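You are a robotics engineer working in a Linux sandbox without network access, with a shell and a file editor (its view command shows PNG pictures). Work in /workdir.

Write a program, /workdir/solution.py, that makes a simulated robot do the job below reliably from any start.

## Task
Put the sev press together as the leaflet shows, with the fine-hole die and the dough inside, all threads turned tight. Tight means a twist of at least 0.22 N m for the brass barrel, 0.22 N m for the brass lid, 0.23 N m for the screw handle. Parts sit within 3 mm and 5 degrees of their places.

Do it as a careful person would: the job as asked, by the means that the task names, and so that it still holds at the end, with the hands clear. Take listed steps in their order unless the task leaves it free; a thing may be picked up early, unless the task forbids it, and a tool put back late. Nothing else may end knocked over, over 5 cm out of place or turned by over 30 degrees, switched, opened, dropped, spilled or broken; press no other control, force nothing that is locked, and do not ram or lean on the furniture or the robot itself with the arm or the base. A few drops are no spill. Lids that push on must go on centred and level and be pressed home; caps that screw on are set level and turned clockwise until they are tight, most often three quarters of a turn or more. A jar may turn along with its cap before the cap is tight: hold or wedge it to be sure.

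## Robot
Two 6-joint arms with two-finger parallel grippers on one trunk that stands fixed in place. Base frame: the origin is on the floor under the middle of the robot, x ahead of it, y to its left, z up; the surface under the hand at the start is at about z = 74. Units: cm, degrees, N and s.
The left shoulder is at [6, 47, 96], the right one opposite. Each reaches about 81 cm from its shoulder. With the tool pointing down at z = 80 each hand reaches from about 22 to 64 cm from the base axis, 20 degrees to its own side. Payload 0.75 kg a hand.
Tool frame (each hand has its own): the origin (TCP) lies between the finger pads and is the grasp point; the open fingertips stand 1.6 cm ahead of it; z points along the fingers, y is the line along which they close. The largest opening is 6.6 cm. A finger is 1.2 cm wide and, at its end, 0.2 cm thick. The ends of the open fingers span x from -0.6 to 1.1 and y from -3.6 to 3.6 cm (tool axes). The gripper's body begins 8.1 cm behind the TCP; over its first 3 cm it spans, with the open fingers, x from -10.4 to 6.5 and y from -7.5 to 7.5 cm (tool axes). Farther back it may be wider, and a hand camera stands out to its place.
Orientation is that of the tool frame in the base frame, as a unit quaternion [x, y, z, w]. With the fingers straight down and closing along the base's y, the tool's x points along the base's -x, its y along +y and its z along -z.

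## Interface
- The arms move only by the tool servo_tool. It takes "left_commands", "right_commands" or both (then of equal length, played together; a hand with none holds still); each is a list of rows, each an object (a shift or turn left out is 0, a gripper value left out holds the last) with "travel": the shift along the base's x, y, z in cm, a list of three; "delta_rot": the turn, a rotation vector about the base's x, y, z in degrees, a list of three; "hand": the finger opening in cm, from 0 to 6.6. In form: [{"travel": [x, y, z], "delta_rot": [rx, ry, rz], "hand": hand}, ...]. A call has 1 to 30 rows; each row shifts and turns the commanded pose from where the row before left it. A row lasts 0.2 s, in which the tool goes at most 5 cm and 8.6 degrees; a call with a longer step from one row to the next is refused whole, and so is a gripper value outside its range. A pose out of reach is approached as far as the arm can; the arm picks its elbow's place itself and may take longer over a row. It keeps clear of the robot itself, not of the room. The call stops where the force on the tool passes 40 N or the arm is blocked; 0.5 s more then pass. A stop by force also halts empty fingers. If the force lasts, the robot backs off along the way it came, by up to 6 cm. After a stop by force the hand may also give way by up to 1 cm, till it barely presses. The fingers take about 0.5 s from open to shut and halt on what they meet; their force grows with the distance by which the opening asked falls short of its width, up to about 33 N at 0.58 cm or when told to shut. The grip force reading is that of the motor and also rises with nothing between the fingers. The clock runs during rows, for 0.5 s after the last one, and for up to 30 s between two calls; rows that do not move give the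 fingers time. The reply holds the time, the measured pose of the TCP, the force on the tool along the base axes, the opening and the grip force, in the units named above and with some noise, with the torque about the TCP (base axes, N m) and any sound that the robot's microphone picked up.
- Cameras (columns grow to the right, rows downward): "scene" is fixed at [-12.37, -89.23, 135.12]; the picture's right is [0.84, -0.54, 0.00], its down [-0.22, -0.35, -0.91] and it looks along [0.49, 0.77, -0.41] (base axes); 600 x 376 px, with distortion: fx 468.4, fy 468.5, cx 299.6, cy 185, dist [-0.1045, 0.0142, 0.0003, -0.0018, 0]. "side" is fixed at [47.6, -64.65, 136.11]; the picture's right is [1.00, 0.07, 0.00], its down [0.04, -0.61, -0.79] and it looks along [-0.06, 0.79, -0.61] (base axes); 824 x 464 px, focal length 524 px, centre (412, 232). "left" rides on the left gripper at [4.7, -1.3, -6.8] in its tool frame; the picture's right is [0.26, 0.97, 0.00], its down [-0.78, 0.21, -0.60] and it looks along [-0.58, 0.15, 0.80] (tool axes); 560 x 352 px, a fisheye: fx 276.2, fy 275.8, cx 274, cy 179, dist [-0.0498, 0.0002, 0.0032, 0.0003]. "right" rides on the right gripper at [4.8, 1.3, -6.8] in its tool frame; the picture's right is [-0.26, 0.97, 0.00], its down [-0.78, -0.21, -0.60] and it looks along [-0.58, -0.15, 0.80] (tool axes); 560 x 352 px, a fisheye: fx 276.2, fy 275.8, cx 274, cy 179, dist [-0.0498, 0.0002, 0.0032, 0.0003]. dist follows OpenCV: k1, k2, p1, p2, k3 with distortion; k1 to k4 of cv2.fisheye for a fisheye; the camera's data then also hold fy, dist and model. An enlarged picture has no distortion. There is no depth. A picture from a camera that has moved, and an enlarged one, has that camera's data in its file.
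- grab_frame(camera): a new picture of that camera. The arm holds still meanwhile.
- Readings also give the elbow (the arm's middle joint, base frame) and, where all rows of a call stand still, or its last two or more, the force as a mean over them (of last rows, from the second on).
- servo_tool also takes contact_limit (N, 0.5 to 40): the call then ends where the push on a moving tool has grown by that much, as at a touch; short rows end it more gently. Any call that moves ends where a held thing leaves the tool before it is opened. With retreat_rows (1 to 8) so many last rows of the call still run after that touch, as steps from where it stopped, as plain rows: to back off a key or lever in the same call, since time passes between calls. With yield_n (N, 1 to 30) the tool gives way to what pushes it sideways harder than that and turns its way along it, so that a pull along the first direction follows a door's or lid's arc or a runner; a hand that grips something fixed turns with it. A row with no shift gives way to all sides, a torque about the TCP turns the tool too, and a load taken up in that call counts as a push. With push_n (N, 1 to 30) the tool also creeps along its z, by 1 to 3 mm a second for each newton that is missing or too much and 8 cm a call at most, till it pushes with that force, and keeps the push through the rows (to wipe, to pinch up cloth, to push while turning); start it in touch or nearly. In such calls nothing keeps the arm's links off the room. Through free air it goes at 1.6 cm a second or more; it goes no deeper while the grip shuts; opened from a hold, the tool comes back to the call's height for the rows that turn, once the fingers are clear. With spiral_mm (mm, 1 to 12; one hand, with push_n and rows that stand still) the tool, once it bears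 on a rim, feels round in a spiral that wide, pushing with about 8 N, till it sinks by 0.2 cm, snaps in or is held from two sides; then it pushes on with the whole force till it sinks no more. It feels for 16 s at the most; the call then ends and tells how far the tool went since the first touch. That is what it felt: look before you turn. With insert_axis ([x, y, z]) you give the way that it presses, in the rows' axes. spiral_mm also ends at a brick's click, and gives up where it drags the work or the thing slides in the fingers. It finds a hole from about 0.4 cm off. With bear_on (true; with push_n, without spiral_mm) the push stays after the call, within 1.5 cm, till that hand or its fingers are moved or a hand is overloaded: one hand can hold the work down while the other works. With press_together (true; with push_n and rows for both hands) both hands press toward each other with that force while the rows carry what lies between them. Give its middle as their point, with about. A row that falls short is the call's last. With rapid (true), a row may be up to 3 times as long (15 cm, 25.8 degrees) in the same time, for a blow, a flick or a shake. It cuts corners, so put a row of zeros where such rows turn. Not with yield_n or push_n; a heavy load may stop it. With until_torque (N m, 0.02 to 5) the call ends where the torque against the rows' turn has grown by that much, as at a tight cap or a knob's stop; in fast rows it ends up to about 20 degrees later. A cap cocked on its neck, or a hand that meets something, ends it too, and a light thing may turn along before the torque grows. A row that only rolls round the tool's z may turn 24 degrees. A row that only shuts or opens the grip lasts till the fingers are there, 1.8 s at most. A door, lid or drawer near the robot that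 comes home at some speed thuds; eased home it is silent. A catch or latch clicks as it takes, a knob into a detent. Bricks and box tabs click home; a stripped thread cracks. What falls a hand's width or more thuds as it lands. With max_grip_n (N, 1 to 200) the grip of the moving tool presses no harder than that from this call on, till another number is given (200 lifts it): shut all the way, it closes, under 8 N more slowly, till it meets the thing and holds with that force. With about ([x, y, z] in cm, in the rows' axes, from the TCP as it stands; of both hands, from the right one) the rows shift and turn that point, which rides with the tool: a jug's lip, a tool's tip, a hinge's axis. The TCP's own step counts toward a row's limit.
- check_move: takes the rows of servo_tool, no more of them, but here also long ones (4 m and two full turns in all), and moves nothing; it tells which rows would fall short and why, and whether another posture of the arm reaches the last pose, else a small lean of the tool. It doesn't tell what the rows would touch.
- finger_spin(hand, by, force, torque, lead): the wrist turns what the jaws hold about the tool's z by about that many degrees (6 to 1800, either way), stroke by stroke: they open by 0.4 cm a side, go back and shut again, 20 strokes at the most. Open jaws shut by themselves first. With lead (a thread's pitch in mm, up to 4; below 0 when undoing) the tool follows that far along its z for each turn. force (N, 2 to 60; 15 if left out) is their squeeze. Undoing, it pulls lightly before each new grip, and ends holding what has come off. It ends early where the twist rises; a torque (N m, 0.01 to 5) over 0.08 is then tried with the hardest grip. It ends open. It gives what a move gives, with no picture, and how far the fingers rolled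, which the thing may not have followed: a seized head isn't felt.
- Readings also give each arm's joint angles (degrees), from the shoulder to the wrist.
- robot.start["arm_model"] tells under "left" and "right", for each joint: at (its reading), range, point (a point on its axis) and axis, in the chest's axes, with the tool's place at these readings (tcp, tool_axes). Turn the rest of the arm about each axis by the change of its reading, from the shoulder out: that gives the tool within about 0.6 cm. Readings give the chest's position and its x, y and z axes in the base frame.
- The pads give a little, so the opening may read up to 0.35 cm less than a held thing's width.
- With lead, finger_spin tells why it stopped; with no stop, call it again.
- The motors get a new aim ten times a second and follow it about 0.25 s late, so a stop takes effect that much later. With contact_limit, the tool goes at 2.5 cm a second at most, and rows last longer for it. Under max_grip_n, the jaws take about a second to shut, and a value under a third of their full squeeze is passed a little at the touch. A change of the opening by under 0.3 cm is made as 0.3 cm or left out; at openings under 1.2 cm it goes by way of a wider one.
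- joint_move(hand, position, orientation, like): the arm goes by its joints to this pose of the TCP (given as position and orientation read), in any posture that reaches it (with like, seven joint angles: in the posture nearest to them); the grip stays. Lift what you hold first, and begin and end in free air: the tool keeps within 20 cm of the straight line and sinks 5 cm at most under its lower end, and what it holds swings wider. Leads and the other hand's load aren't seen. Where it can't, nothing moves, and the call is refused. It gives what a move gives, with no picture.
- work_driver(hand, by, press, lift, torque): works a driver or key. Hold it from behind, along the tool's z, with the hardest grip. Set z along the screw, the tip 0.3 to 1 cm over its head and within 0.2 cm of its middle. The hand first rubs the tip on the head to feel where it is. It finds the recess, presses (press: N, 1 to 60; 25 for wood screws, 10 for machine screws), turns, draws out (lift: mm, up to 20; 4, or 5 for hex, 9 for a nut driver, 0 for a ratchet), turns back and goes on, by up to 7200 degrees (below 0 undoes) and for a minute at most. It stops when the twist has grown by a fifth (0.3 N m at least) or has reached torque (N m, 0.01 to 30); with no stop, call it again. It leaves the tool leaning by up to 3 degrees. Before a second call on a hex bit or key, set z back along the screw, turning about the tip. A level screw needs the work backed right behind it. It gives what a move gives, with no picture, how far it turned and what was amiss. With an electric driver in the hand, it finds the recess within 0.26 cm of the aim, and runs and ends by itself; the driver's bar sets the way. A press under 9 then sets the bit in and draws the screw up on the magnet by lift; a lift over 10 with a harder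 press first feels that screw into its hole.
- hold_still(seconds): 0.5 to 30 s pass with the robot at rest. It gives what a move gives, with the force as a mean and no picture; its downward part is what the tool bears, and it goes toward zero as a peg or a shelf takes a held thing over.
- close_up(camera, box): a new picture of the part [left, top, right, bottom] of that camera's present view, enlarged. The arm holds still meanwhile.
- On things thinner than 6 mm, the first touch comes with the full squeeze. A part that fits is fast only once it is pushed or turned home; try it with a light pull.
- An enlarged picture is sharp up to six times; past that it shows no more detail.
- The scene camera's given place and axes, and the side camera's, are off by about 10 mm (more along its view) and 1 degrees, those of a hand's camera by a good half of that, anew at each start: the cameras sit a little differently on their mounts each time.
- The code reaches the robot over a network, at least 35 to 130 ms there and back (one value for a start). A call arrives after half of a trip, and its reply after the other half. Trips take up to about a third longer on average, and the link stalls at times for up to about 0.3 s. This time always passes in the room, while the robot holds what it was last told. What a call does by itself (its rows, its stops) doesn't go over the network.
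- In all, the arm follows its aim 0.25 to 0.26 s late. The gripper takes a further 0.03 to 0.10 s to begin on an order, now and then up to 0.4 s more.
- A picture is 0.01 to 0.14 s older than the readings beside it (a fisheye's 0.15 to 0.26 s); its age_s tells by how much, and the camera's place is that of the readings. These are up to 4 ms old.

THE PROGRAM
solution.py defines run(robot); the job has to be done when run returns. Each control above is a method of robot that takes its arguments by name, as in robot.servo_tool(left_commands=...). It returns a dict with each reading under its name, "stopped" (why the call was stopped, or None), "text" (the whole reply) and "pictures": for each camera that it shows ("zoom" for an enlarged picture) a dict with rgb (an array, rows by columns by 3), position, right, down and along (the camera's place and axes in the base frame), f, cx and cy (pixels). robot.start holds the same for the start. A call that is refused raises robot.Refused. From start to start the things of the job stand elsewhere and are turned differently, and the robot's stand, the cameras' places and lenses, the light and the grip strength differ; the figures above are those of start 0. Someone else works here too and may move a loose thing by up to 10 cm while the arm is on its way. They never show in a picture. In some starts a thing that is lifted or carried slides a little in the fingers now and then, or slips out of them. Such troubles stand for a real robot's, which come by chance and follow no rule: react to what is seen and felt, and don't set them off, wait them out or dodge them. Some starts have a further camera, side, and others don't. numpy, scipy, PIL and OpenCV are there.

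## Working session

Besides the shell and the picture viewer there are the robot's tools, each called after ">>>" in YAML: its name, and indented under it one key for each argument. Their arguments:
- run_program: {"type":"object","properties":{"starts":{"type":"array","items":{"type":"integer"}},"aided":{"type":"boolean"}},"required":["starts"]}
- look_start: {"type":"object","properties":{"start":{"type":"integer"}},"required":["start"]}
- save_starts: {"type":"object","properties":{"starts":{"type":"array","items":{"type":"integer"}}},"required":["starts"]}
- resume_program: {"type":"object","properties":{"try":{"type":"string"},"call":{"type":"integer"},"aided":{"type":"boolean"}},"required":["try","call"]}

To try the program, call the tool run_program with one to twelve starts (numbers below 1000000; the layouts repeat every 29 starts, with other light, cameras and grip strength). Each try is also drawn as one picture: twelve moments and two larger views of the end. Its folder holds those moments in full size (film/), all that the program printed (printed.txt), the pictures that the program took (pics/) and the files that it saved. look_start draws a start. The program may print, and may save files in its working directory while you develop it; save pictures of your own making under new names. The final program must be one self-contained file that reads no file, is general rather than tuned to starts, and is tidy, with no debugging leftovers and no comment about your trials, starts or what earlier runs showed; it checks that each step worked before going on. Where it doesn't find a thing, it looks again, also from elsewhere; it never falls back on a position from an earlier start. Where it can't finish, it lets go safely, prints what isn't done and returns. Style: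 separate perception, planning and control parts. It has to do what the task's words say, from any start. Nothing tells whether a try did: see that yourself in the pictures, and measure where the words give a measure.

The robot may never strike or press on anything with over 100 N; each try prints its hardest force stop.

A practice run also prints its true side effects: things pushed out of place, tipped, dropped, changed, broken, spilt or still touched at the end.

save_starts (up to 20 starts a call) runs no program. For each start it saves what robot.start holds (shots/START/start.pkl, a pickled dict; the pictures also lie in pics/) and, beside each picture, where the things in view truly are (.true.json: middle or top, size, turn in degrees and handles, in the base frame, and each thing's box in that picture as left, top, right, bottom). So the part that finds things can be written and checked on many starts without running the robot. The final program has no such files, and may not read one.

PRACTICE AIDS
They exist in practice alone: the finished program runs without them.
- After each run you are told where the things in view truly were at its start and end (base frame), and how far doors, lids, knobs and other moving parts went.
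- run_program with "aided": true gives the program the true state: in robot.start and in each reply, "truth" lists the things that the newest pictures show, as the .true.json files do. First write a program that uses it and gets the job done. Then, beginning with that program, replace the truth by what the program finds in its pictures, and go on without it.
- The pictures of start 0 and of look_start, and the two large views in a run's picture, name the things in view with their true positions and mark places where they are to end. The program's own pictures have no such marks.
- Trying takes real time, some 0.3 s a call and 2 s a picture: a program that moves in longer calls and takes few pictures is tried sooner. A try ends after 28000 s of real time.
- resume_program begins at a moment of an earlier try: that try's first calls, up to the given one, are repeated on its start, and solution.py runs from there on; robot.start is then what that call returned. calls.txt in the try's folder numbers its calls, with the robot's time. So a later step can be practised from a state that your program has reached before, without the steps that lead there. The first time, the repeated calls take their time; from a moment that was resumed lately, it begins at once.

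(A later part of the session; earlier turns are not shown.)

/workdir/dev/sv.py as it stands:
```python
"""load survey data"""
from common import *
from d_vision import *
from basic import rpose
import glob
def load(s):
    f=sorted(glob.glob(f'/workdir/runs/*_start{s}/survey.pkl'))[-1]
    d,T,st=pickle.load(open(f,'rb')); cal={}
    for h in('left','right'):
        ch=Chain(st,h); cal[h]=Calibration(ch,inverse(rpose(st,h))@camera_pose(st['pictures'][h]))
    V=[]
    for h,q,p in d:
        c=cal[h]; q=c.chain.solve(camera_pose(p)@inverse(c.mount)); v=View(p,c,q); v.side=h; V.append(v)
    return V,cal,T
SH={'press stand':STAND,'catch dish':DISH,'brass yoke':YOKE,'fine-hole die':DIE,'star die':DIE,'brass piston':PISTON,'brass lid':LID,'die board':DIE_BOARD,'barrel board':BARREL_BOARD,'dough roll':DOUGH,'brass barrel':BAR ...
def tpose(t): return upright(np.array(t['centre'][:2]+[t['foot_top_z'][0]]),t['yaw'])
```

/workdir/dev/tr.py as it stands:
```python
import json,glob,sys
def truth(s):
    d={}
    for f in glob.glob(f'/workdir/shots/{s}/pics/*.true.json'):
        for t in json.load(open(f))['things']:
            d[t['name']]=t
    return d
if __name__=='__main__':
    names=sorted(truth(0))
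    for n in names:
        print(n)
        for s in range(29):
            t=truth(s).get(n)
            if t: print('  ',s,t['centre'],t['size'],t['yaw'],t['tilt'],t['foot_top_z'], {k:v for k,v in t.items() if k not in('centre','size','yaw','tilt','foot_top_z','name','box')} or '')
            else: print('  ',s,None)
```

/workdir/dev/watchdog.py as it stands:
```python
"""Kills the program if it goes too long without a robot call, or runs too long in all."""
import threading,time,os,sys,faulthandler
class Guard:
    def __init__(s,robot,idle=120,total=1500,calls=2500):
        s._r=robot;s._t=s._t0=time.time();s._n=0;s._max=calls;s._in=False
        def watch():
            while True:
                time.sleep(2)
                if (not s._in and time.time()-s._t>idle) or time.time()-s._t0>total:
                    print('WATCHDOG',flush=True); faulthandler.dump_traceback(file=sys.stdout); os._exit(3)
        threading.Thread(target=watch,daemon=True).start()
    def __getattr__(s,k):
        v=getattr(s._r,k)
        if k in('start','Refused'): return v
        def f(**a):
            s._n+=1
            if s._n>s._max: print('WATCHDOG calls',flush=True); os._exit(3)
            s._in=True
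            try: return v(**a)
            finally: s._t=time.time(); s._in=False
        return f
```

```bash
cd /workdir; cat src/f_plan.py src/g_control.py
```

```text
from e_scene import *  # DEV

# ======================================================================================
# Planning: room for the hand, routes, places to look from and ways to hold a part.
# ======================================================================================

OPEN = 6.6
DOWN = np.diag([-1.0, 1.0, -1.0])
FREE_SIGHT = unit([0.0, -0.25, 1.0])   # a ray of the hand camera that passes clear of the fingers


def _skin(low, high, step):
    """Points on the faces of a box."""
    axes = [np.linspace(a, b, int(abs(b - a) / step) + 2) for a, b in zip(low, high)]
    points = np.stack(np.meshgrid(*axes), -1).reshape(-1, 3)
    return points[((points == low) | (points == high)).any(1)]


HAND_BODY = np.vstack([_skin((-3.5, -7.5, -12), (3.2, 7.5, -8.1), 1.8), _skin((3.2, -2.8, -9), (6.5, 2.8, -6), 1.8),
                       _skin((-11.5, -2.8, -16), (-3.5, 2.8, -8.6), 2.2), _skin((-3, -3, -23), (3, 3, -12), 3.0)])


def hand_points(opening, shut_to=None):
    """Points on the hand, and the room that each should have. With shut_to, the fingers' whole sweep."""
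    fingers = []
    for z in (1.6, 1.1, 0.5, -0.2, -1.0, -2.0, -3.5, -5.0, -6.5):
        left, right, thick = (np.interp(z, (-7, -3.5, 1.6), ends) for ends in ((-2.9, -2.9, -0.4), (2.9, 2.9, 0.9), (2.8, 2.5, 0.25)))
        inner = (opening if shut_to is None else shut_to) / 2
        for y in np.linspace(inner, opening / 2 + thick, 2 if shut_to is None else 3):
            fingers += [(x, side * y, z) for x in np.linspace(left, right, 3 if z > 0 else 5) for side in (-1, 1)]
    points = np.vstack([fingers, HAND_BODY])
    return points, np.interp(points[:, 2], (-8, -2, 1.6), (1.0, 0.45, 0.2))


class Terrain:
    """The height of what stands on the table, and how much room points have over and beside it."""

    CELL, CORNER, CELLS = 0.25, np.array([0.0, -85.0]), (400, 680)
    ROOMS = (0.0, 0.25, 0.5, 1.0, 2.0, 3.0)

    def __init__(self, things):
        self.height = np.full(self.CELLS, TABLE, np.float32)
        for shape, place in things:
            corners = carry(place, shape.corners)
            low, high = self._cells(corners.min(0) - 0.3), self._cells(corners.max(0) + 0.3)
            span = np.s_[low[0]:high[0] + 1, low[1]:high[1] + 1]
            ground = np.mgrid[span].transpose(1, 2, 0) * self.CELL + self.CORNER
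            self.height[span] = np.fmax(self.height[span], np.fmax.reduce(shape.heights(place, ground)))
        discs = [cv2.getStructuringElement(cv2.MORPH_ELLIPSE, (2 * round(room / self.CELL) + 1,) * 2) for room in self.ROOMS]
        self.grown = np.stack([cv2.dilate(self.height, disc) for disc in discs], -1)

    def _cells(self, points):
        return np.clip(np.round((points[..., :2] - self.CORNER) / self.CELL), 0, np.array(self.CELLS) - 1).astype(int)

    def under(self, points):
        cells = self._cells(np.asarray(points))
        return self.height[cells[..., 0], cells[..., 1]]

    def room(self, points):
        cells = self._cells(points)
        return np.minimum(points[..., 2:].astype(np.float32) - self.grown[cells[..., 0], cells[..., 1]], self.ROOMS).max(-1)

    def spare(self, chain, q, points, needs):
        """The least room, beyond what it needs, of any point of the hand or the forearm in each posture."""
        tool, joints, _ = chain.links(q)
        world = points @ np.swapaxes(tool[..., :3, :3], -1, -2) + tool[..., None, :3, 3]
        forearm = joints[..., 2:3, :] + np.linspace(0, 1, 8)[:, None] * (joints[..., 3:4, :] - joints[..., 2:3, :])
        return np.minimum((self.room(world) - needs).min(-1), self.room(forearm - 3 * Z).min(-1) - 1)


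def straight(chain, start, goal):
    """The joint angles along a straight move between two poses, or None if it leaves the arm's range."""
    shift, spin = goal[:3, 3] - start[:3, 3], turn_vector(goal @ inverse(start))
    shares = np.linspace(0, 1, int(max(norm(shift) / 0.7, norm(spin) / 3)) + 2)[1:]
    path = chain.solve(np.array([pose(start[:3, 3] + s * shift, turn(s * spin) @ start[:3, :3]) for s in shares]))
    sound = chain.margin(path).min() > -6 and (len(path) < 2 or np.abs(np.diff(path, axis=0)).max() < 60)
    return path if sound else None


def route(chain, start, goal, terrain, points, needs):
    """A path of joint angles that keeps clear of the terrain, as low as it can; None if there is none."""
    def raised(q, by):
        tool = chain.forward(q)
        wrist = chain.links(q - by * np.eye(6)[1])[1][3]
        lifted = chain.solve(pose(wrist + chain.hand * tool[:3, 2], tool[:3, :3]))
        return lifted if chain.margin(lifted) > -4 and np.abs(lifted - q).max() < 70 else q - by * np.eye(6)[1]

    ends = terrain.spare(chain, np.array([start, goal]), points, needs)
    lifts = sorted(((a, b) for a in (0, 4, 8, 14, 22, 32) for b in (0, 4, 8, 14, 22, 32)), key=sum)
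    for first, last in lifts:
        marks = [start, raised(start, first), raised(goal, last), goal]
        path = np.vstack([np.linspace(a, b, int(np.abs(b - a).max() / 1.5) + 2)[1:] for a, b in zip(marks, marks[1:])])
        away = [np.abs(path - end).max(1) * 0.12 + spare - 0.3 for end, spare in zip((start, goal), ends)]
        if (terrain.spare(chain, path, points, needs) >= np.minimum(np.minimum(*away), 1.2)).all():
            return path
    return None


def viewpoints(calibration, target, distance, terrain, points, needs):
    """Postures in which the hand camera sees the target from above, with the camera's poses."""
    chain = calibration.chain
    back = inverse(calibration.mount)
    tools = []
    for lean, around in [(0, 0)] + [(lean, a) for lean in (15, 30, 45, 58) for a in range(0, 360, 30)]:
        ray = turn(lean * heading(around)) @ -Z
        axes = turn(swing(FREE_SIGHT, ray))
        tools += [pose(target - distance * ray, turn(roll * ray) @ axes) @ back for roll in range(0, 360, 30)]
    q = chain.solve(np.array(tools))
    q = q[chain.margin(q) > 8]
    q = q[terrain.spare(chain, q, points, needs) > 1.5]
    return q, chain.forward(q) @ calibration.mount


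class Hold:
    """A way to hold a part: the tool's pose in the part's frame. The pads meet at `point`, `bite` behind
    their tips; they close along the y of `axes`, and the tool leans by `tilt` about that line, camera up."""

    def __init__(self, point, width, tilt, bite, axes=np.eye(3), dislike=0.0):
        self.tool = pose(point, axes @ turn(tilt * Y) @ DOWN) @ pose((-0.25, 0, bite - 1.6))
        self.width, self.tilt, self.opening = width, tilt, min(OPEN, width + 2.2)
        self.dislike = dislike + abs(tilt) / 45 * (1 if tilt > 0 else 2.5)


def _over(floor, tilt, bite=0.35):
    """The point of the axis at which the pads meet if the fingers' lowest corner is at this height."""
    return (floor + bite * math.cos(math.radians(tilt)) + 0.62 * abs(math.sin(math.radians(tilt)))) * Z


class Part:
    """How a part is handled. seat: the height of its place over the stand's foot; entry: how far over that
    it meets the press; clear: how far over that it may move sideways; spins: turns that leave it the same."""

    def __init__(self, seat, entry, clear, holds, spins=range(0, 360, 15), force=200, threaded=False):
        self.seat, self.entry, self.clear, self.holds, self.force, self.threaded = seat, entry, clear, holds, force, threaded
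        self.spins = np.array([upright((0, 0, 0), spin) for spin in spins])


LEANS = (-30, -15, 0, 12, 24, 36, 48)
PARTS = {
    'dish': Part(1.0, 0.4, 5.4, [Hold((0, 5.62, 2.0), 0.2, tilt, 0.55, turn(-14 * X) @ turn(flip * Z))
                                 for tilt in (-24, -12, 0, 12, 24) for flip in (0, 180)]),
    'yoke': Part(4.45, 1.95, 1.95, [Hold(_over(1.35, tilt), 5.44, tilt, 0.35, turn(yaw * Z))
                                    for tilt in LEANS for yaw in range(0, 180, 15)], (0, 180)),
    'die': Part(6.3, 0.55, 0.55, [Hold(_over(0.55, tilt), 4.96, tilt, 0.35) for tilt in LEANS]),
    'barrel': Part(5.65, 1.2, 2.05, [Hold(6.0 * Z, 5.48, tilt, 0.9) for tilt in (*LEANS, 60, 72, -45, -60)], threaded=True),
    'dough': Part(6.5, 7.75, 7.75, [Hold(height * Z, 4.2, tilt, 0.7, dislike=dislike) for tilt in (*LEANS, 60)
                                    for height, dislike in ((4.5, 0), (3.2, 1))], force=5),
    'piston': Part(12.1, 2.15, 2.15, [Hold(2.7 * Z, 1.38, tilt, 0.6) for tilt in (*LEANS, 60)]),
    'lid': Part(13.25, 1.0, 2.2, [Hold(3.0 * Z, 2.94, tilt, 0.8) for tilt in (*LEANS, 60)], threaded=True),
    'handle': Part(15.45, 1.8, 1.8, [Hold((2.6 * side, 0, BAR_Z), 1.32, 0, 0.7, turn(roll * X) @ turn(flip * Z), 0.5 + abs(roll) / 45)
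                                     for side in (-1, 1) for roll in (36, 48, 60, 72) for flip in (0, 180)]
                   + [Hold(BAR_Z * Z, 2.4, tilt, 0.7) for tilt in LEANS[:6]], (0, 180), threaded=True),
}


def strain(chain, tools, opening, terrain, width=None):
    """How awkward each of these tool poses is to come to, to work at and to leave; inf where it can't be done."""
    shape, tools = tools.shape[:-2], tools.reshape(-1, 4, 4)
    result = np.full(len(tools), np.inf)
    poses = np.stack([tools, tools, tools])
    poses[1, :, :3, 3] -= 5 * tools[:, :3, 2]
    poses[2, :, 2, 3] += 4
    q = chain.solve(poses)
    margin = chain.margin(q).min(0)
    able = np.flatnonzero((margin > 0) & (tools[:, 2, 2] < 0.1) & (np.abs(q - q[0]).max((0, 2)) < 45))
    points, needs = hand_points(opening, width)
    for batch in np.array_split(able, len(able) // 400 + 1):
        spare = terrain.spare(chain, q[:2, batch], points, needs).min(0)
        cost = np.exp(-margin[batch] / 8) * 2 + np.exp(-np.maximum(spare, 0) / 0.25) + np.abs(q[0, batch, 3]) / 120
        result[batch] = np.where(spare >= 0, cost, np.inf)
    return result.reshape(shape)


def best_holds(chain, part, places, terrain, rise=0.0):
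    """For each of the part's places and holds: the least strain over the part's spins, and the tool's pose for it."""
    tools = np.einsum('pij,sjk,hkl->phsil', np.array(places), part.spins, np.array([hold.tool for hold in part.holds]))
    tools[..., 2, 3] += rise
    cost = np.empty(tools.shape[:3])
    for width in {hold.width for hold in part.holds}:
        which = [i for i, hold in enumerate(part.holds) if hold.width == width]
        cost[:, which] = strain(chain, tools[:, which], part.holds[which[0]].opening, terrain, width)
    best = cost.argmin(2)[..., None]
    return np.take_along_axis(cost, best, 2)[..., 0], np.take_along_axis(tools, best[..., None, None], 2)[:, :, 0]
from f_plan import *  # DEV

# ======================================================================================
# Control: one arm, moved along paths of true joint angles.
# ======================================================================================

DEAD_BAND = np.array([0.22, 0.55, 0.38, 0.08, 0.06, 0.22])   # degrees by which a moving joint trails its aim
STIFFNESS = np.array([0.7, 1.8, 2.2, 0.4, 0.7, 0.18])        # N m per degree


def steps_between(poses):
    """The shifts and the rotation vectors from each pose to the next."""
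    turns = poses[1:, :3, :3] @ np.swapaxes(poses[:-1, :3, :3], 1, 2)
    return np.diff(poses[:, :3, 3], axis=0), Rotation.from_matrix(turns).as_rotvec(degrees=True)


class Arm:
    def __init__(self, robot, side):
        self.robot, self.side = robot, side
        self.chain = Chain(robot.start, side)
        self._read(robot.start)
        mount = inverse(self.chain.forward(self.reading)) @ camera_pose(robot.start['pictures'][side])
        self.calibration = Calibration(self.chain, mount)
        self.aim = self.reading.copy()
        self.way = np.zeros(6)

    def _match(self, tool, turn_noise):
        """Refine the coarse joint readings by the reading of the tool's pose."""
        have = self.chain.forward(self.reading)
        noise = np.array([0.005] * 3 + [turn_noise] * 3)
        miss = np.r_[tool[:3, 3] - have[:3, 3], turn_vector(tool @ inverse(have))] / noise
        rows = self.chain.jacobian(self.reading, have[:3, 3]) / noise[:, None]
        self.reading = self.reading + np.linalg.solve(rows.T @ rows + np.eye(6) / 0.05 ** 2, rows.T @ miss)

    def _read(self, reply):
        side = self.side
        self.reading = np.array(reply[side + '_joint angles'], float)[JOINTS]
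        self._match(pose(reply[side + '_position'], Rotation.from_quat(reply[side + '_orientation']).as_matrix()), 0.05)
        self.opening = float(reply[side + '_opening'])
        self.force, self.torque = np.array(reply[side + '_contact_force']), np.array(reply[side + '_torque'])
        self.stopped, self.text = reply['stopped'], reply['text']

    @property
    def q(self):
        return self.reading + self.calibration.offset[:6]

    @property
    def tool(self):
        return self.chain.forward(self.q)

    def look(self):
        picture = self.robot.grab_frame(camera=self.side)['pictures'][self.side]
        self._match(camera_pose(picture) @ inverse(self.calibration.mount), 0.01)
        return View(picture, self.calibration, self.reading.copy())

    def send(self, aims, rest=1, hand=None, **options):
        """Take the command through these joint angles, one a row. Tells whether all rows ran."""
        rows, marks = [], [self.aim]
        for aim in aims:
            shift, spin = steps_between(self.chain.forward(np.array([marks[-1], aim])))
            parts = int(max(norm(shift) / 4.5, norm(spin) / 8.0) / (2.8 if options.get('rapid') else 1)) + 1
            marks += list(np.linspace(marks[-1], aim, parts + 1)[1:])
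        marks += [marks[-1]] * rest
        for shift, spin in zip(*steps_between(self.chain.forward(np.array(marks)))):
            rows.append({'travel': shift.round(5).tolist(), 'delta_rot': spin.round(5).tolist()})
        if hand is not None:
            rows[0]['hand'] = float(hand)
        for first in range(0, len(rows), 30):
            self._read(self.robot.servo_tool(**{self.side + '_commands': rows[first:first + 30]}, **options))
            self.aim = marks[min(first + 30, len(rows))]
            if self.stopped or norm(self.aim - self.reading) > 20:
                self.aim, self.way = self.reading.copy(), np.zeros(6)
                return False
        return True

    def _lead(self, goals):
        """The aims that bring the joints to these true angles, given how far they trail now."""
        middle = self.aim - self.q - DEAD_BAND * self.way
        aims, turned_at = [], self.q
        for goal in goals:
            moved = np.abs(goal - turned_at) > 0.06
            self.way = np.where(moved, np.sign(goal - turned_at), self.way)
            turned_at = np.where(moved, goal, turned_at)
            aims.append(goal + middle + DEAD_BAND * self.way)
        return aims

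    def follow(self, path, pace=1.0, **options):
        """Go along a path of joint angles, easing in and out. A pace of 1 is 17 cm or 35 degrees a second."""
        path = np.vstack([self.q, path])
        shift, spin = steps_between(self.chain.forward(path))
        spans = np.maximum(np.linalg.norm(shift, axis=1) / 3.4, np.linalg.norm(spin, axis=1) / 7.0) / pace
        times = np.r_[0, np.cumsum(spans + 1e-6)]
        pieces = int(times[-1] / 23) + 1
        for piece in range(pieces):
            count = int(times[-1] / pieces) + 2
            speed = np.minimum(1, np.minimum(np.arange(count) + 1, count - np.arange(count)) / 2)
            at = (piece + np.cumsum(speed) / speed.sum()) * times[-1] / pieces
            goals = np.stack([np.interp(at, times, joint) for joint in path.T], 1)
            if not self.send(self._lead(goals), **options):
                return False
        return True

    def settle(self, goal, point=(0, 0, 0), within=0.1, tries=6):
        """Work against the joints' friction till the point of the tool stands where it does at the goal pose."""
        target = carry(goal, point)
        for _ in range(tries):
            here = carry(self.tool, point)
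            miss = target - here
            tilt = turn_vector(goal @ inverse(self.tool))
            if norm(miss[:2]) < within and abs(miss[2]) < within + 0.1 and norm(tilt) < 1.0:
                break
            rows = self.chain.jacobian(self.q, here)
            if abs(miss[2]) < within + 0.1 and norm(miss[:2]) < 0.3 and norm(tilt) < 0.8:
                change = np.zeros(6)
                change[3:5] = np.linalg.solve(rows[:2, 3:5].T @ rows[:2, 3:5] + 0.004 * np.eye(2), rows[:2, 3:5].T @ miss[:2])
            else:
                change = np.linalg.solve(rows.T @ rows + 1e-3 * np.eye(6), rows.T @ np.r_[miss, tilt])
            if not self.send(self._lead([self.q + change])):
                break
        return norm((target - carry(self.tool, point))[:2])

    def grip(self, opening, force=200):
        return self.send([self.aim], hand=opening, max_grip_n=force)
```

```bash
cd /workdir; cat solution.py dev/devkit.py dev/plan1.py
```

```text
import sys; sys.path.insert(0,'/workdir/dev')
from devkit import *
from g_control import *
SURVEY=((0,0,30,25,0,0),(0,0,28,20,20,100),(-12,12,28,5,0,140),(0,25,30,0,0,60),(-8,40,28,0,0,0),(14,38,30,25,0,-40),(12,18,28,25,0,-90),(0,25,28,-20,0,-150),(0,0,28,20,-20,-100),(0,0,38,45,0,-20))
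def run(robot):
    robot=Spy(robot,total=1500)
    arms={h:Arm(robot,h) for h in('left','right')}; data=[]
    def shot(a):
        pic=robot.grab_frame(camera=a.side)['pictures'][a.side]
        a._match(camera_pose(pic)@inverse(a.calibration.mount),0.01); data.append((a.side,a.reading.copy(),pic))
    def park(a,T):
        s=1 if a.side=='left' else -1
        a.follow(route(a.chain,a.q,a.chain.solve(pose((28,47*s,104),DOWN)),T,*hand_points(OPEN)))
    T0=Terrain([]); park(arms['right'],T0); a=arms['left']
    a.follow([a.chain.solve(pose((33,12,104),DOWN))],rest=2); shot(a)
    S=np.array(robot.T['press stand']['centre'])+np.r_[np.random.uniform(-2,2,2),-2]
    T=Terrain([(Shape(Block((-25,-60,0),(20,60,8))),upright((S[0],S[1],74))),(Shape(Block((0,-30,0),(3,30,33))),pose((S[0]+14,S[1],74),turn(33*Y)))])
    for h,s in(('left',1),('right',-1)):
        a=arms[h]
        for dx,dy,d,lean,side,roll in SURVEY:
            tg=S+[dx,dy*s,0]; q,C=viewpoints(a.calibration,tg,d,T,*hand_points(OPEN))
            if not len(q): print('none',h,dx,dy); continue
            out=unit((tg-a.chain.shoulder)*[1,1,0]); want=turn(lean*np.cross(out,Z)+side*s*out)@-Z
            cost=np.degrees(np.arccos(np.clip(unit(tg-C[:,:3,3])@want,-1,1)))/15+np.abs(q[:,5]-roll)/30
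            p=route(a.chain,a.q,q[cost.argmin()],T,*hand_points(OPEN))
            if p is None: print('no route',h,dx,dy); continue
            a.follow(p,rest=2); shot(a)
        park(a,T)
    pickle.dump((data,robot.T,{k:v for k,v in robot.start.items()}),open('survey.pkl','wb'))
    print(len(data))
import sys,pickle,time
sys.path.insert(0,'/workdir/src'); sys.path.insert(0,'/workdir/dev')
from watchdog import Guard
import numpy as np
np.set_printoptions(precision=2,suppress=True,linewidth=170)
class Spy(Guard):
    """Guard + prints odd reply text + keeps the truth."""
    def __init__(s,robot,**k):
        Guard.__init__(s,robot,**k); s.T={}; s._note(robot.start); s.now=0
    def _note(s,r):
        for t in r.get('truth',[]) or []: s.T[t['name']]=t
        s.now=r.get('time',getattr(s,'__dict__').get('now',0))
    def __getattr__(s,k):
        f=Guard.__getattr__(s,k)
        if k in('start','Refused'): return f
        def g(**a):
            r=f(**a); s._note(r)
            if k not in('grab_frame','close_up'):
                ls=[l for l in r['text'].split('\n') if l and not l.startswith(('time','left_','right_','chest')) and 'joints allow' not in l]
                if ls: print('   TEXT',s._n,ls)
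            return r
        return g
"""offline: direct plans on all layouts from truth"""
from sv import *
from f_plan import *
import time
N={'stand':'press stand','die board':'die board','barrel board':'barrel board','dish':'catch dish','yoke':'brass yoke','die':'fine-hole die','barrel':'brass barrel','dough':'dough roll','piston':'brass piston','lid':'brass lid','handle':'screw handle','star die':'star die'}
def true_scene(s):
    T=truth(s); sc=Scene()
    for n,m in N.items():
        t=T[m]; c=np.array(t['centre'])
        if t['tilt']<45: p=upright(c-t['size'][2]/2*Z+(.3*Z if t['tilt'] else 0),t['yaw'])
        else: p=pose(c,turn(t['yaw']*Z)@turn(t['tilt']*X))@pose(-t['size'][2]/2*Z)
        sc.things[n]=Estimate(p)
    S=sc.place('stand')[:3,3]
    L=tpose(T['leaflet']) if 'leaflet' in T else upright(S+[28,0,0],-90)
    sc.things['leaflet']=Estimate(L@pose((0,-9.6,0))@KINDS['leaflet'].rests[0][0]); return sc
if __name__=='__main__':
  st=pickle.load(open('/workdir/shots/0/start.pkl','rb')); ch={h:Chain(st,h) for h in('left','right')}
  for s in range(29):
    sc=true_scene(s); out=[]; t0=time.time()
    for n,part in PARTS.items():
        T=Terrain(sc.shapes([n])); goal=[sc.place('stand')@upright(part.seat*Z,y) for y in (range(0,180,15) if n=='handle' else [0])]; best=(np.inf,); pk=pl=''
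        for h in ch:
            a=best_holds(ch[h],part,[sc.place(n)],T)[0][0]; b=best_holds(ch[h],part,goal,T,part.entry if n in('dough','piston','handle') else .2)[0].min(0)
            c=a+b+[x.dislike for x in part.holds]; pk+=h[0]*bool(np.isfinite(a).any()); pl+=h[0]*bool(np.isfinite(b).any())
            if c.min()<best[0]: best=(c.min(),h[0],part.holds[c.argmin()].tilt)
        out.append(f"{n} {best[1]}{best[2]} {best[0]:.1f}" if len(best)>1 else f"{n.upper()} {pk}>{pl}")
        del sc.things[n]; sc.seated[n]=pose(part.seat*Z)
    print(s,*out,round(time.time()-t0),sep=' | ')
```

View /workdir/start0/pics/000_side.png

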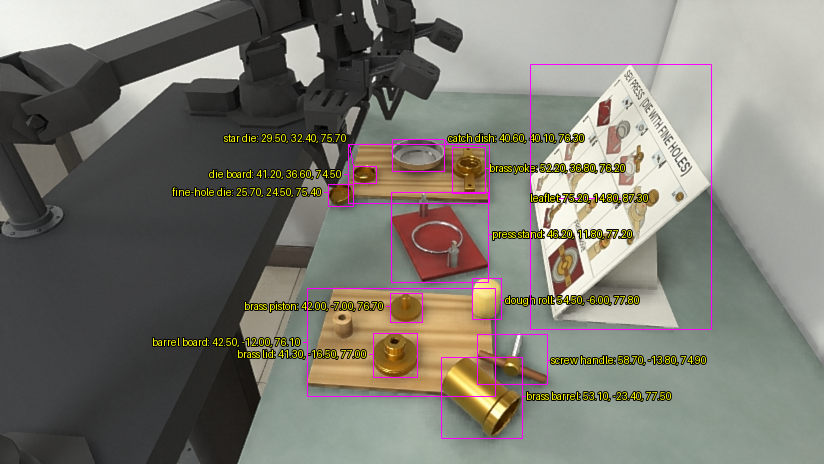

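```bash
cd /workdir; cat dev/sv.py dev/common.py dev/watchdog.py dev/det2.py; ls runs; python3 - <<'E'
import sys; sys.path.insert(0,'dev')
from tr import truth
for k,v in truth(0).items(): print(k,v)
E
```

```text
"""load survey data"""
from common import *
from d_vision import *
from basic import rpose
import glob
def load(s):
    f=sorted(glob.glob(f'/workdir/runs/*_start{s}/survey.pkl'))[-1]
    d,T,st=pickle.load(open(f,'rb')); cal={}
    for h in('left','right'):
        ch=Chain(st,h); cal[h]=Calibration(ch,inverse(rpose(st,h))@camera_pose(st['pictures'][h]))
    V=[]
    for h,q,p in d:
        c=cal[h]; q=c.chain.solve(camera_pose(p)@inverse(c.mount)); v=View(p,c,q); v.side=h; V.append(v)
    return V,cal,T
SH={'press stand':STAND,'catch dish':DISH,'brass yoke':YOKE,'fine-hole die':DIE,'star die':DIE,'brass piston':PISTON,'brass lid':LID,'die board':DIE_BOARD,'barrel board':BARREL_BOARD,'dough roll':DOUGH,'brass barrel':BARREL,'screw handle':HANDLE}
def tpose(t): return upright(np.array(t['centre'][:2]+[t['foot_top_z'][0]]),t['yaw'])
import sys,pickle,json,glob,os
sys.path.insert(0,'/workdir/dev'); sys.path.insert(0,'/workdir/src')
import numpy as np, cv2
from PIL import Image
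from mont import mont
from tr import truth
np.set_printoptions(precision=2,suppress=True,linewidth=170)
def loadpic(f):
    p=json.load(open(f[:-4]+'.json')); p['rgb']=np.array(Image.open(f).convert('RGB')); return p
def overlay(view,sights,scale=1,crop=None):
    im=view.rgb.copy()
    if scale!=1: im=cv2.resize(im,None,fx=scale,fy=scale,interpolation=cv2.INTER_CUBIC)
    U=[]
    for s in sights:
        if s.view is not view: continue
        s.trace(); U.append(s.uv)
        for u,v in s.uv: cv2.circle(im,(int(((u+.5)*scale-.5)*16),int(((v+.5)*scale-.5)*16)),12,(0,0,255),-1,cv2.LINE_AA,4)
    if crop and U and len(np.vstack(U)):
        U=np.vstack(U)*scale; lo=np.maximum(U.min(0)-crop,0).astype(int); hi=(U.max(0)+crop).astype(int); im=im[lo[1]:hi[1],lo[0]:hi[0]]
    return im
"""Kills the program if it goes too long without a robot call, or runs too long in all."""
import threading,time,os,sys,faulthandler
class Guard:
    def __init__(s,robot,idle=120,total=1500,calls=2500):
        s._r=robot;s._t=s._t0=time.time();s._n=0;s._max=calls;s._in=False
        def watch():
            while True:
                time.sleep(2)
                if (not s._in and time.time()-s._t>idle) or time.time()-s._t0>total:
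                    print('WATCHDOG',flush=True); faulthandler.dump_traceback(file=sys.stdout); os._exit(3)
        threading.Thread(target=watch,daemon=True).start()
    def __getattr__(s,k):
        v=getattr(s._r,k)
        if k in('start','Refused'): return v
        def f(**a):
            s._n+=1
            if s._n>s._max: print('WATCHDOG calls',flush=True); os._exit(3)
            s._in=True
            try: return v(**a)
            finally: s._t=time.time(); s._in=False
        return f
from sv import *
from e_scene import *
import time
N={'dish':'catch dish','yoke':'brass yoke','die':'fine-hole die','barrel':'brass barrel','dough':'dough roll','piston':'brass piston','lid':'brass lid','handle':'screw handle','star die':'star die'}
ims=[]
for s in map(int,sys.argv[1:]):
    V,cal,T=load(s); t0=time.time(); sc=Scene(); ok=sc.calibrate(V,np.array(T['press stand']['centre'])+2); t1=time.time()
    sh=sc.place('stand')[:3,3]-tpose(T['press stand'])[:3,3]
    G=sc.find(list(N),V,sc.place('stand')[:3,3],(26,58)); out=[]
    for n in N:
        if n not in G: out.append(n+' MISSING'); continue
        p=sc.place(n); t=T[N[n]]; d=carry(p,t['size'][2]/2*Z)-sh-t['centre']
        out.append(f"{n} {sc.scores[n]:.2f} d{norm(d[:2]):.1f} z{d[2]:.1f} t{angle(p[:3,2],Z):.0f}/{t['tilt']}")
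        if n in('handle','barrel'):
            v=best_views(V,sc.things[n].centre,1)[0]; ims.append(overlay(v,[Sight(v,KINDS[n].shape,sc.things[n])],2,12))
    print(s,*out,round(t1-t0,1),round(time.time()-t1,1),sep=' | ')
mont(ims,'/tmp/m.png',6,1)
002_start1
004_start0
005_start9
006_start0
007_start1
007_start2
007_start4
008_start22
008_start4
008_start6
009_start13
010_start13
011_start2
012_start2
012_start24
013_start2
013_start24
014_start24
015_start29
015_start32
015_start43
015_start44
015_start48
015_start55
press stand {'name': 'press stand', 'centre': [46.2, 11.8, 77.2], 'size': [19.0, 12.5, 6.4], 'yaw': -67.0, 'tilt': 0, 'foot_top_z': [74.0, 80.4], 'box': [86, 28, 264, 154]}
catch dish {'name': 'catch dish', 'centre': [40.6, 40.1, 76.3], 'size': [11.8, 11.8, 2.7], 'yaw': -89.0, 'tilt': 0, 'foot_top_z': [75.0, 77.7], 'box': [368, 71, 456, 164]}
brass yoke {'name': 'brass yoke', 'centre': [52.2, 36.8, 76.2], 'size': [17.9, 7.2, 2.4], 'yaw': -89.0, 'tilt': 0, 'foot_top_z': [75.0, 77.4], 'box': [289, 157, 368, 206]}
fine-hole die {'name': 'fine-hole die', 'centre': [25.7, 24.5, 75.4], 'size': [5.0, 5.0, 1.4], 'yaw': 64.0, 'tilt': 17, 'foot_top_z': [73.9, 76.9], 'box': [312, -69, 374, -18]}
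dough roll {'name': 'dough roll', 'centre': [54.5, -6.0, 77.8], 'size': [4.2, 4.2, 5.6], 'yaw': -77.0, 'tilt': 0, 'foot_top_z': [75.0, 80.6]}
brass piston {'name': 'brass piston', 'centre': [42.0, -7.0, 76.7], 'size': [5.0, 5.0, 3.4], 'yaw': -90.0, 'tilt': 0, 'foot_top_z': [75.0, 78.4], 'box': [27, 24, 73, 81]}
brass barrel {'name': 'brass barrel', 'centre': [53.1, -23.4, 77.5], 'size': [6.4, 6.4, 8.6], 'yaw': 10.0, 'tilt': 85, 'foot_top_z': [73.7, 81.4], 'box': [-19, 84, 8, 130]}
brass lid {'name': 'brass lid', 'centre': [41.3, -16.5, 77.0], 'size': [6.4, 6.4, 4.0], 'yaw': -90.0, 'tilt': 0, 'foot_top_z': [75.0, 79.0], 'box': [-11, 8, 39, 82]}
screw handle {'name': 'screw handle', 'centre': [58.7, -13.8, 74.9], 'size': [10.0, 2.4, 7.8], 'yaw': -16.0, 'tilt': 83, 'foot_top_z': [72.6, 77.3]}
star die {'name': 'star die', 'centre': [29.5, 32.4, 75.7], 'size': [5.0, 5.0, 1.4], 'yaw': -89.0, 'tilt': 0, 'foot_top_z': [75.0, 76.4], 'box': [367, -13, 424, 42]}
die board {'name': 'die board', 'centre': [41.2, 36.6, 74.5], 'size': [22.0, 30.0, 1.0], 'yaw': -89.0, 'tilt': 0, 'foot_top_z': [74.0, 75.0], 'box': [269, -39, 499, 205]}
barrel board {'name': 'barrel board', 'centre': [42.5, -12.0, 76.1], 'size': [19.0, 26.0, 4.2], 'yaw': -90.0, 'tilt': 0, 'foot_top_z': [74.0, 78.2], 'box': [-19, -87, 146, 130]}
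leaflet {'name': 'leaflet', 'centre': [75.2, 14.8, 87.3], 'size': [42.0, 19.3, 26.5], 'yaw': -91.0, 'tilt': 0, 'foot_top_z': [74.0, 100.5], 'box': [26, 195, 311, 410]}
```

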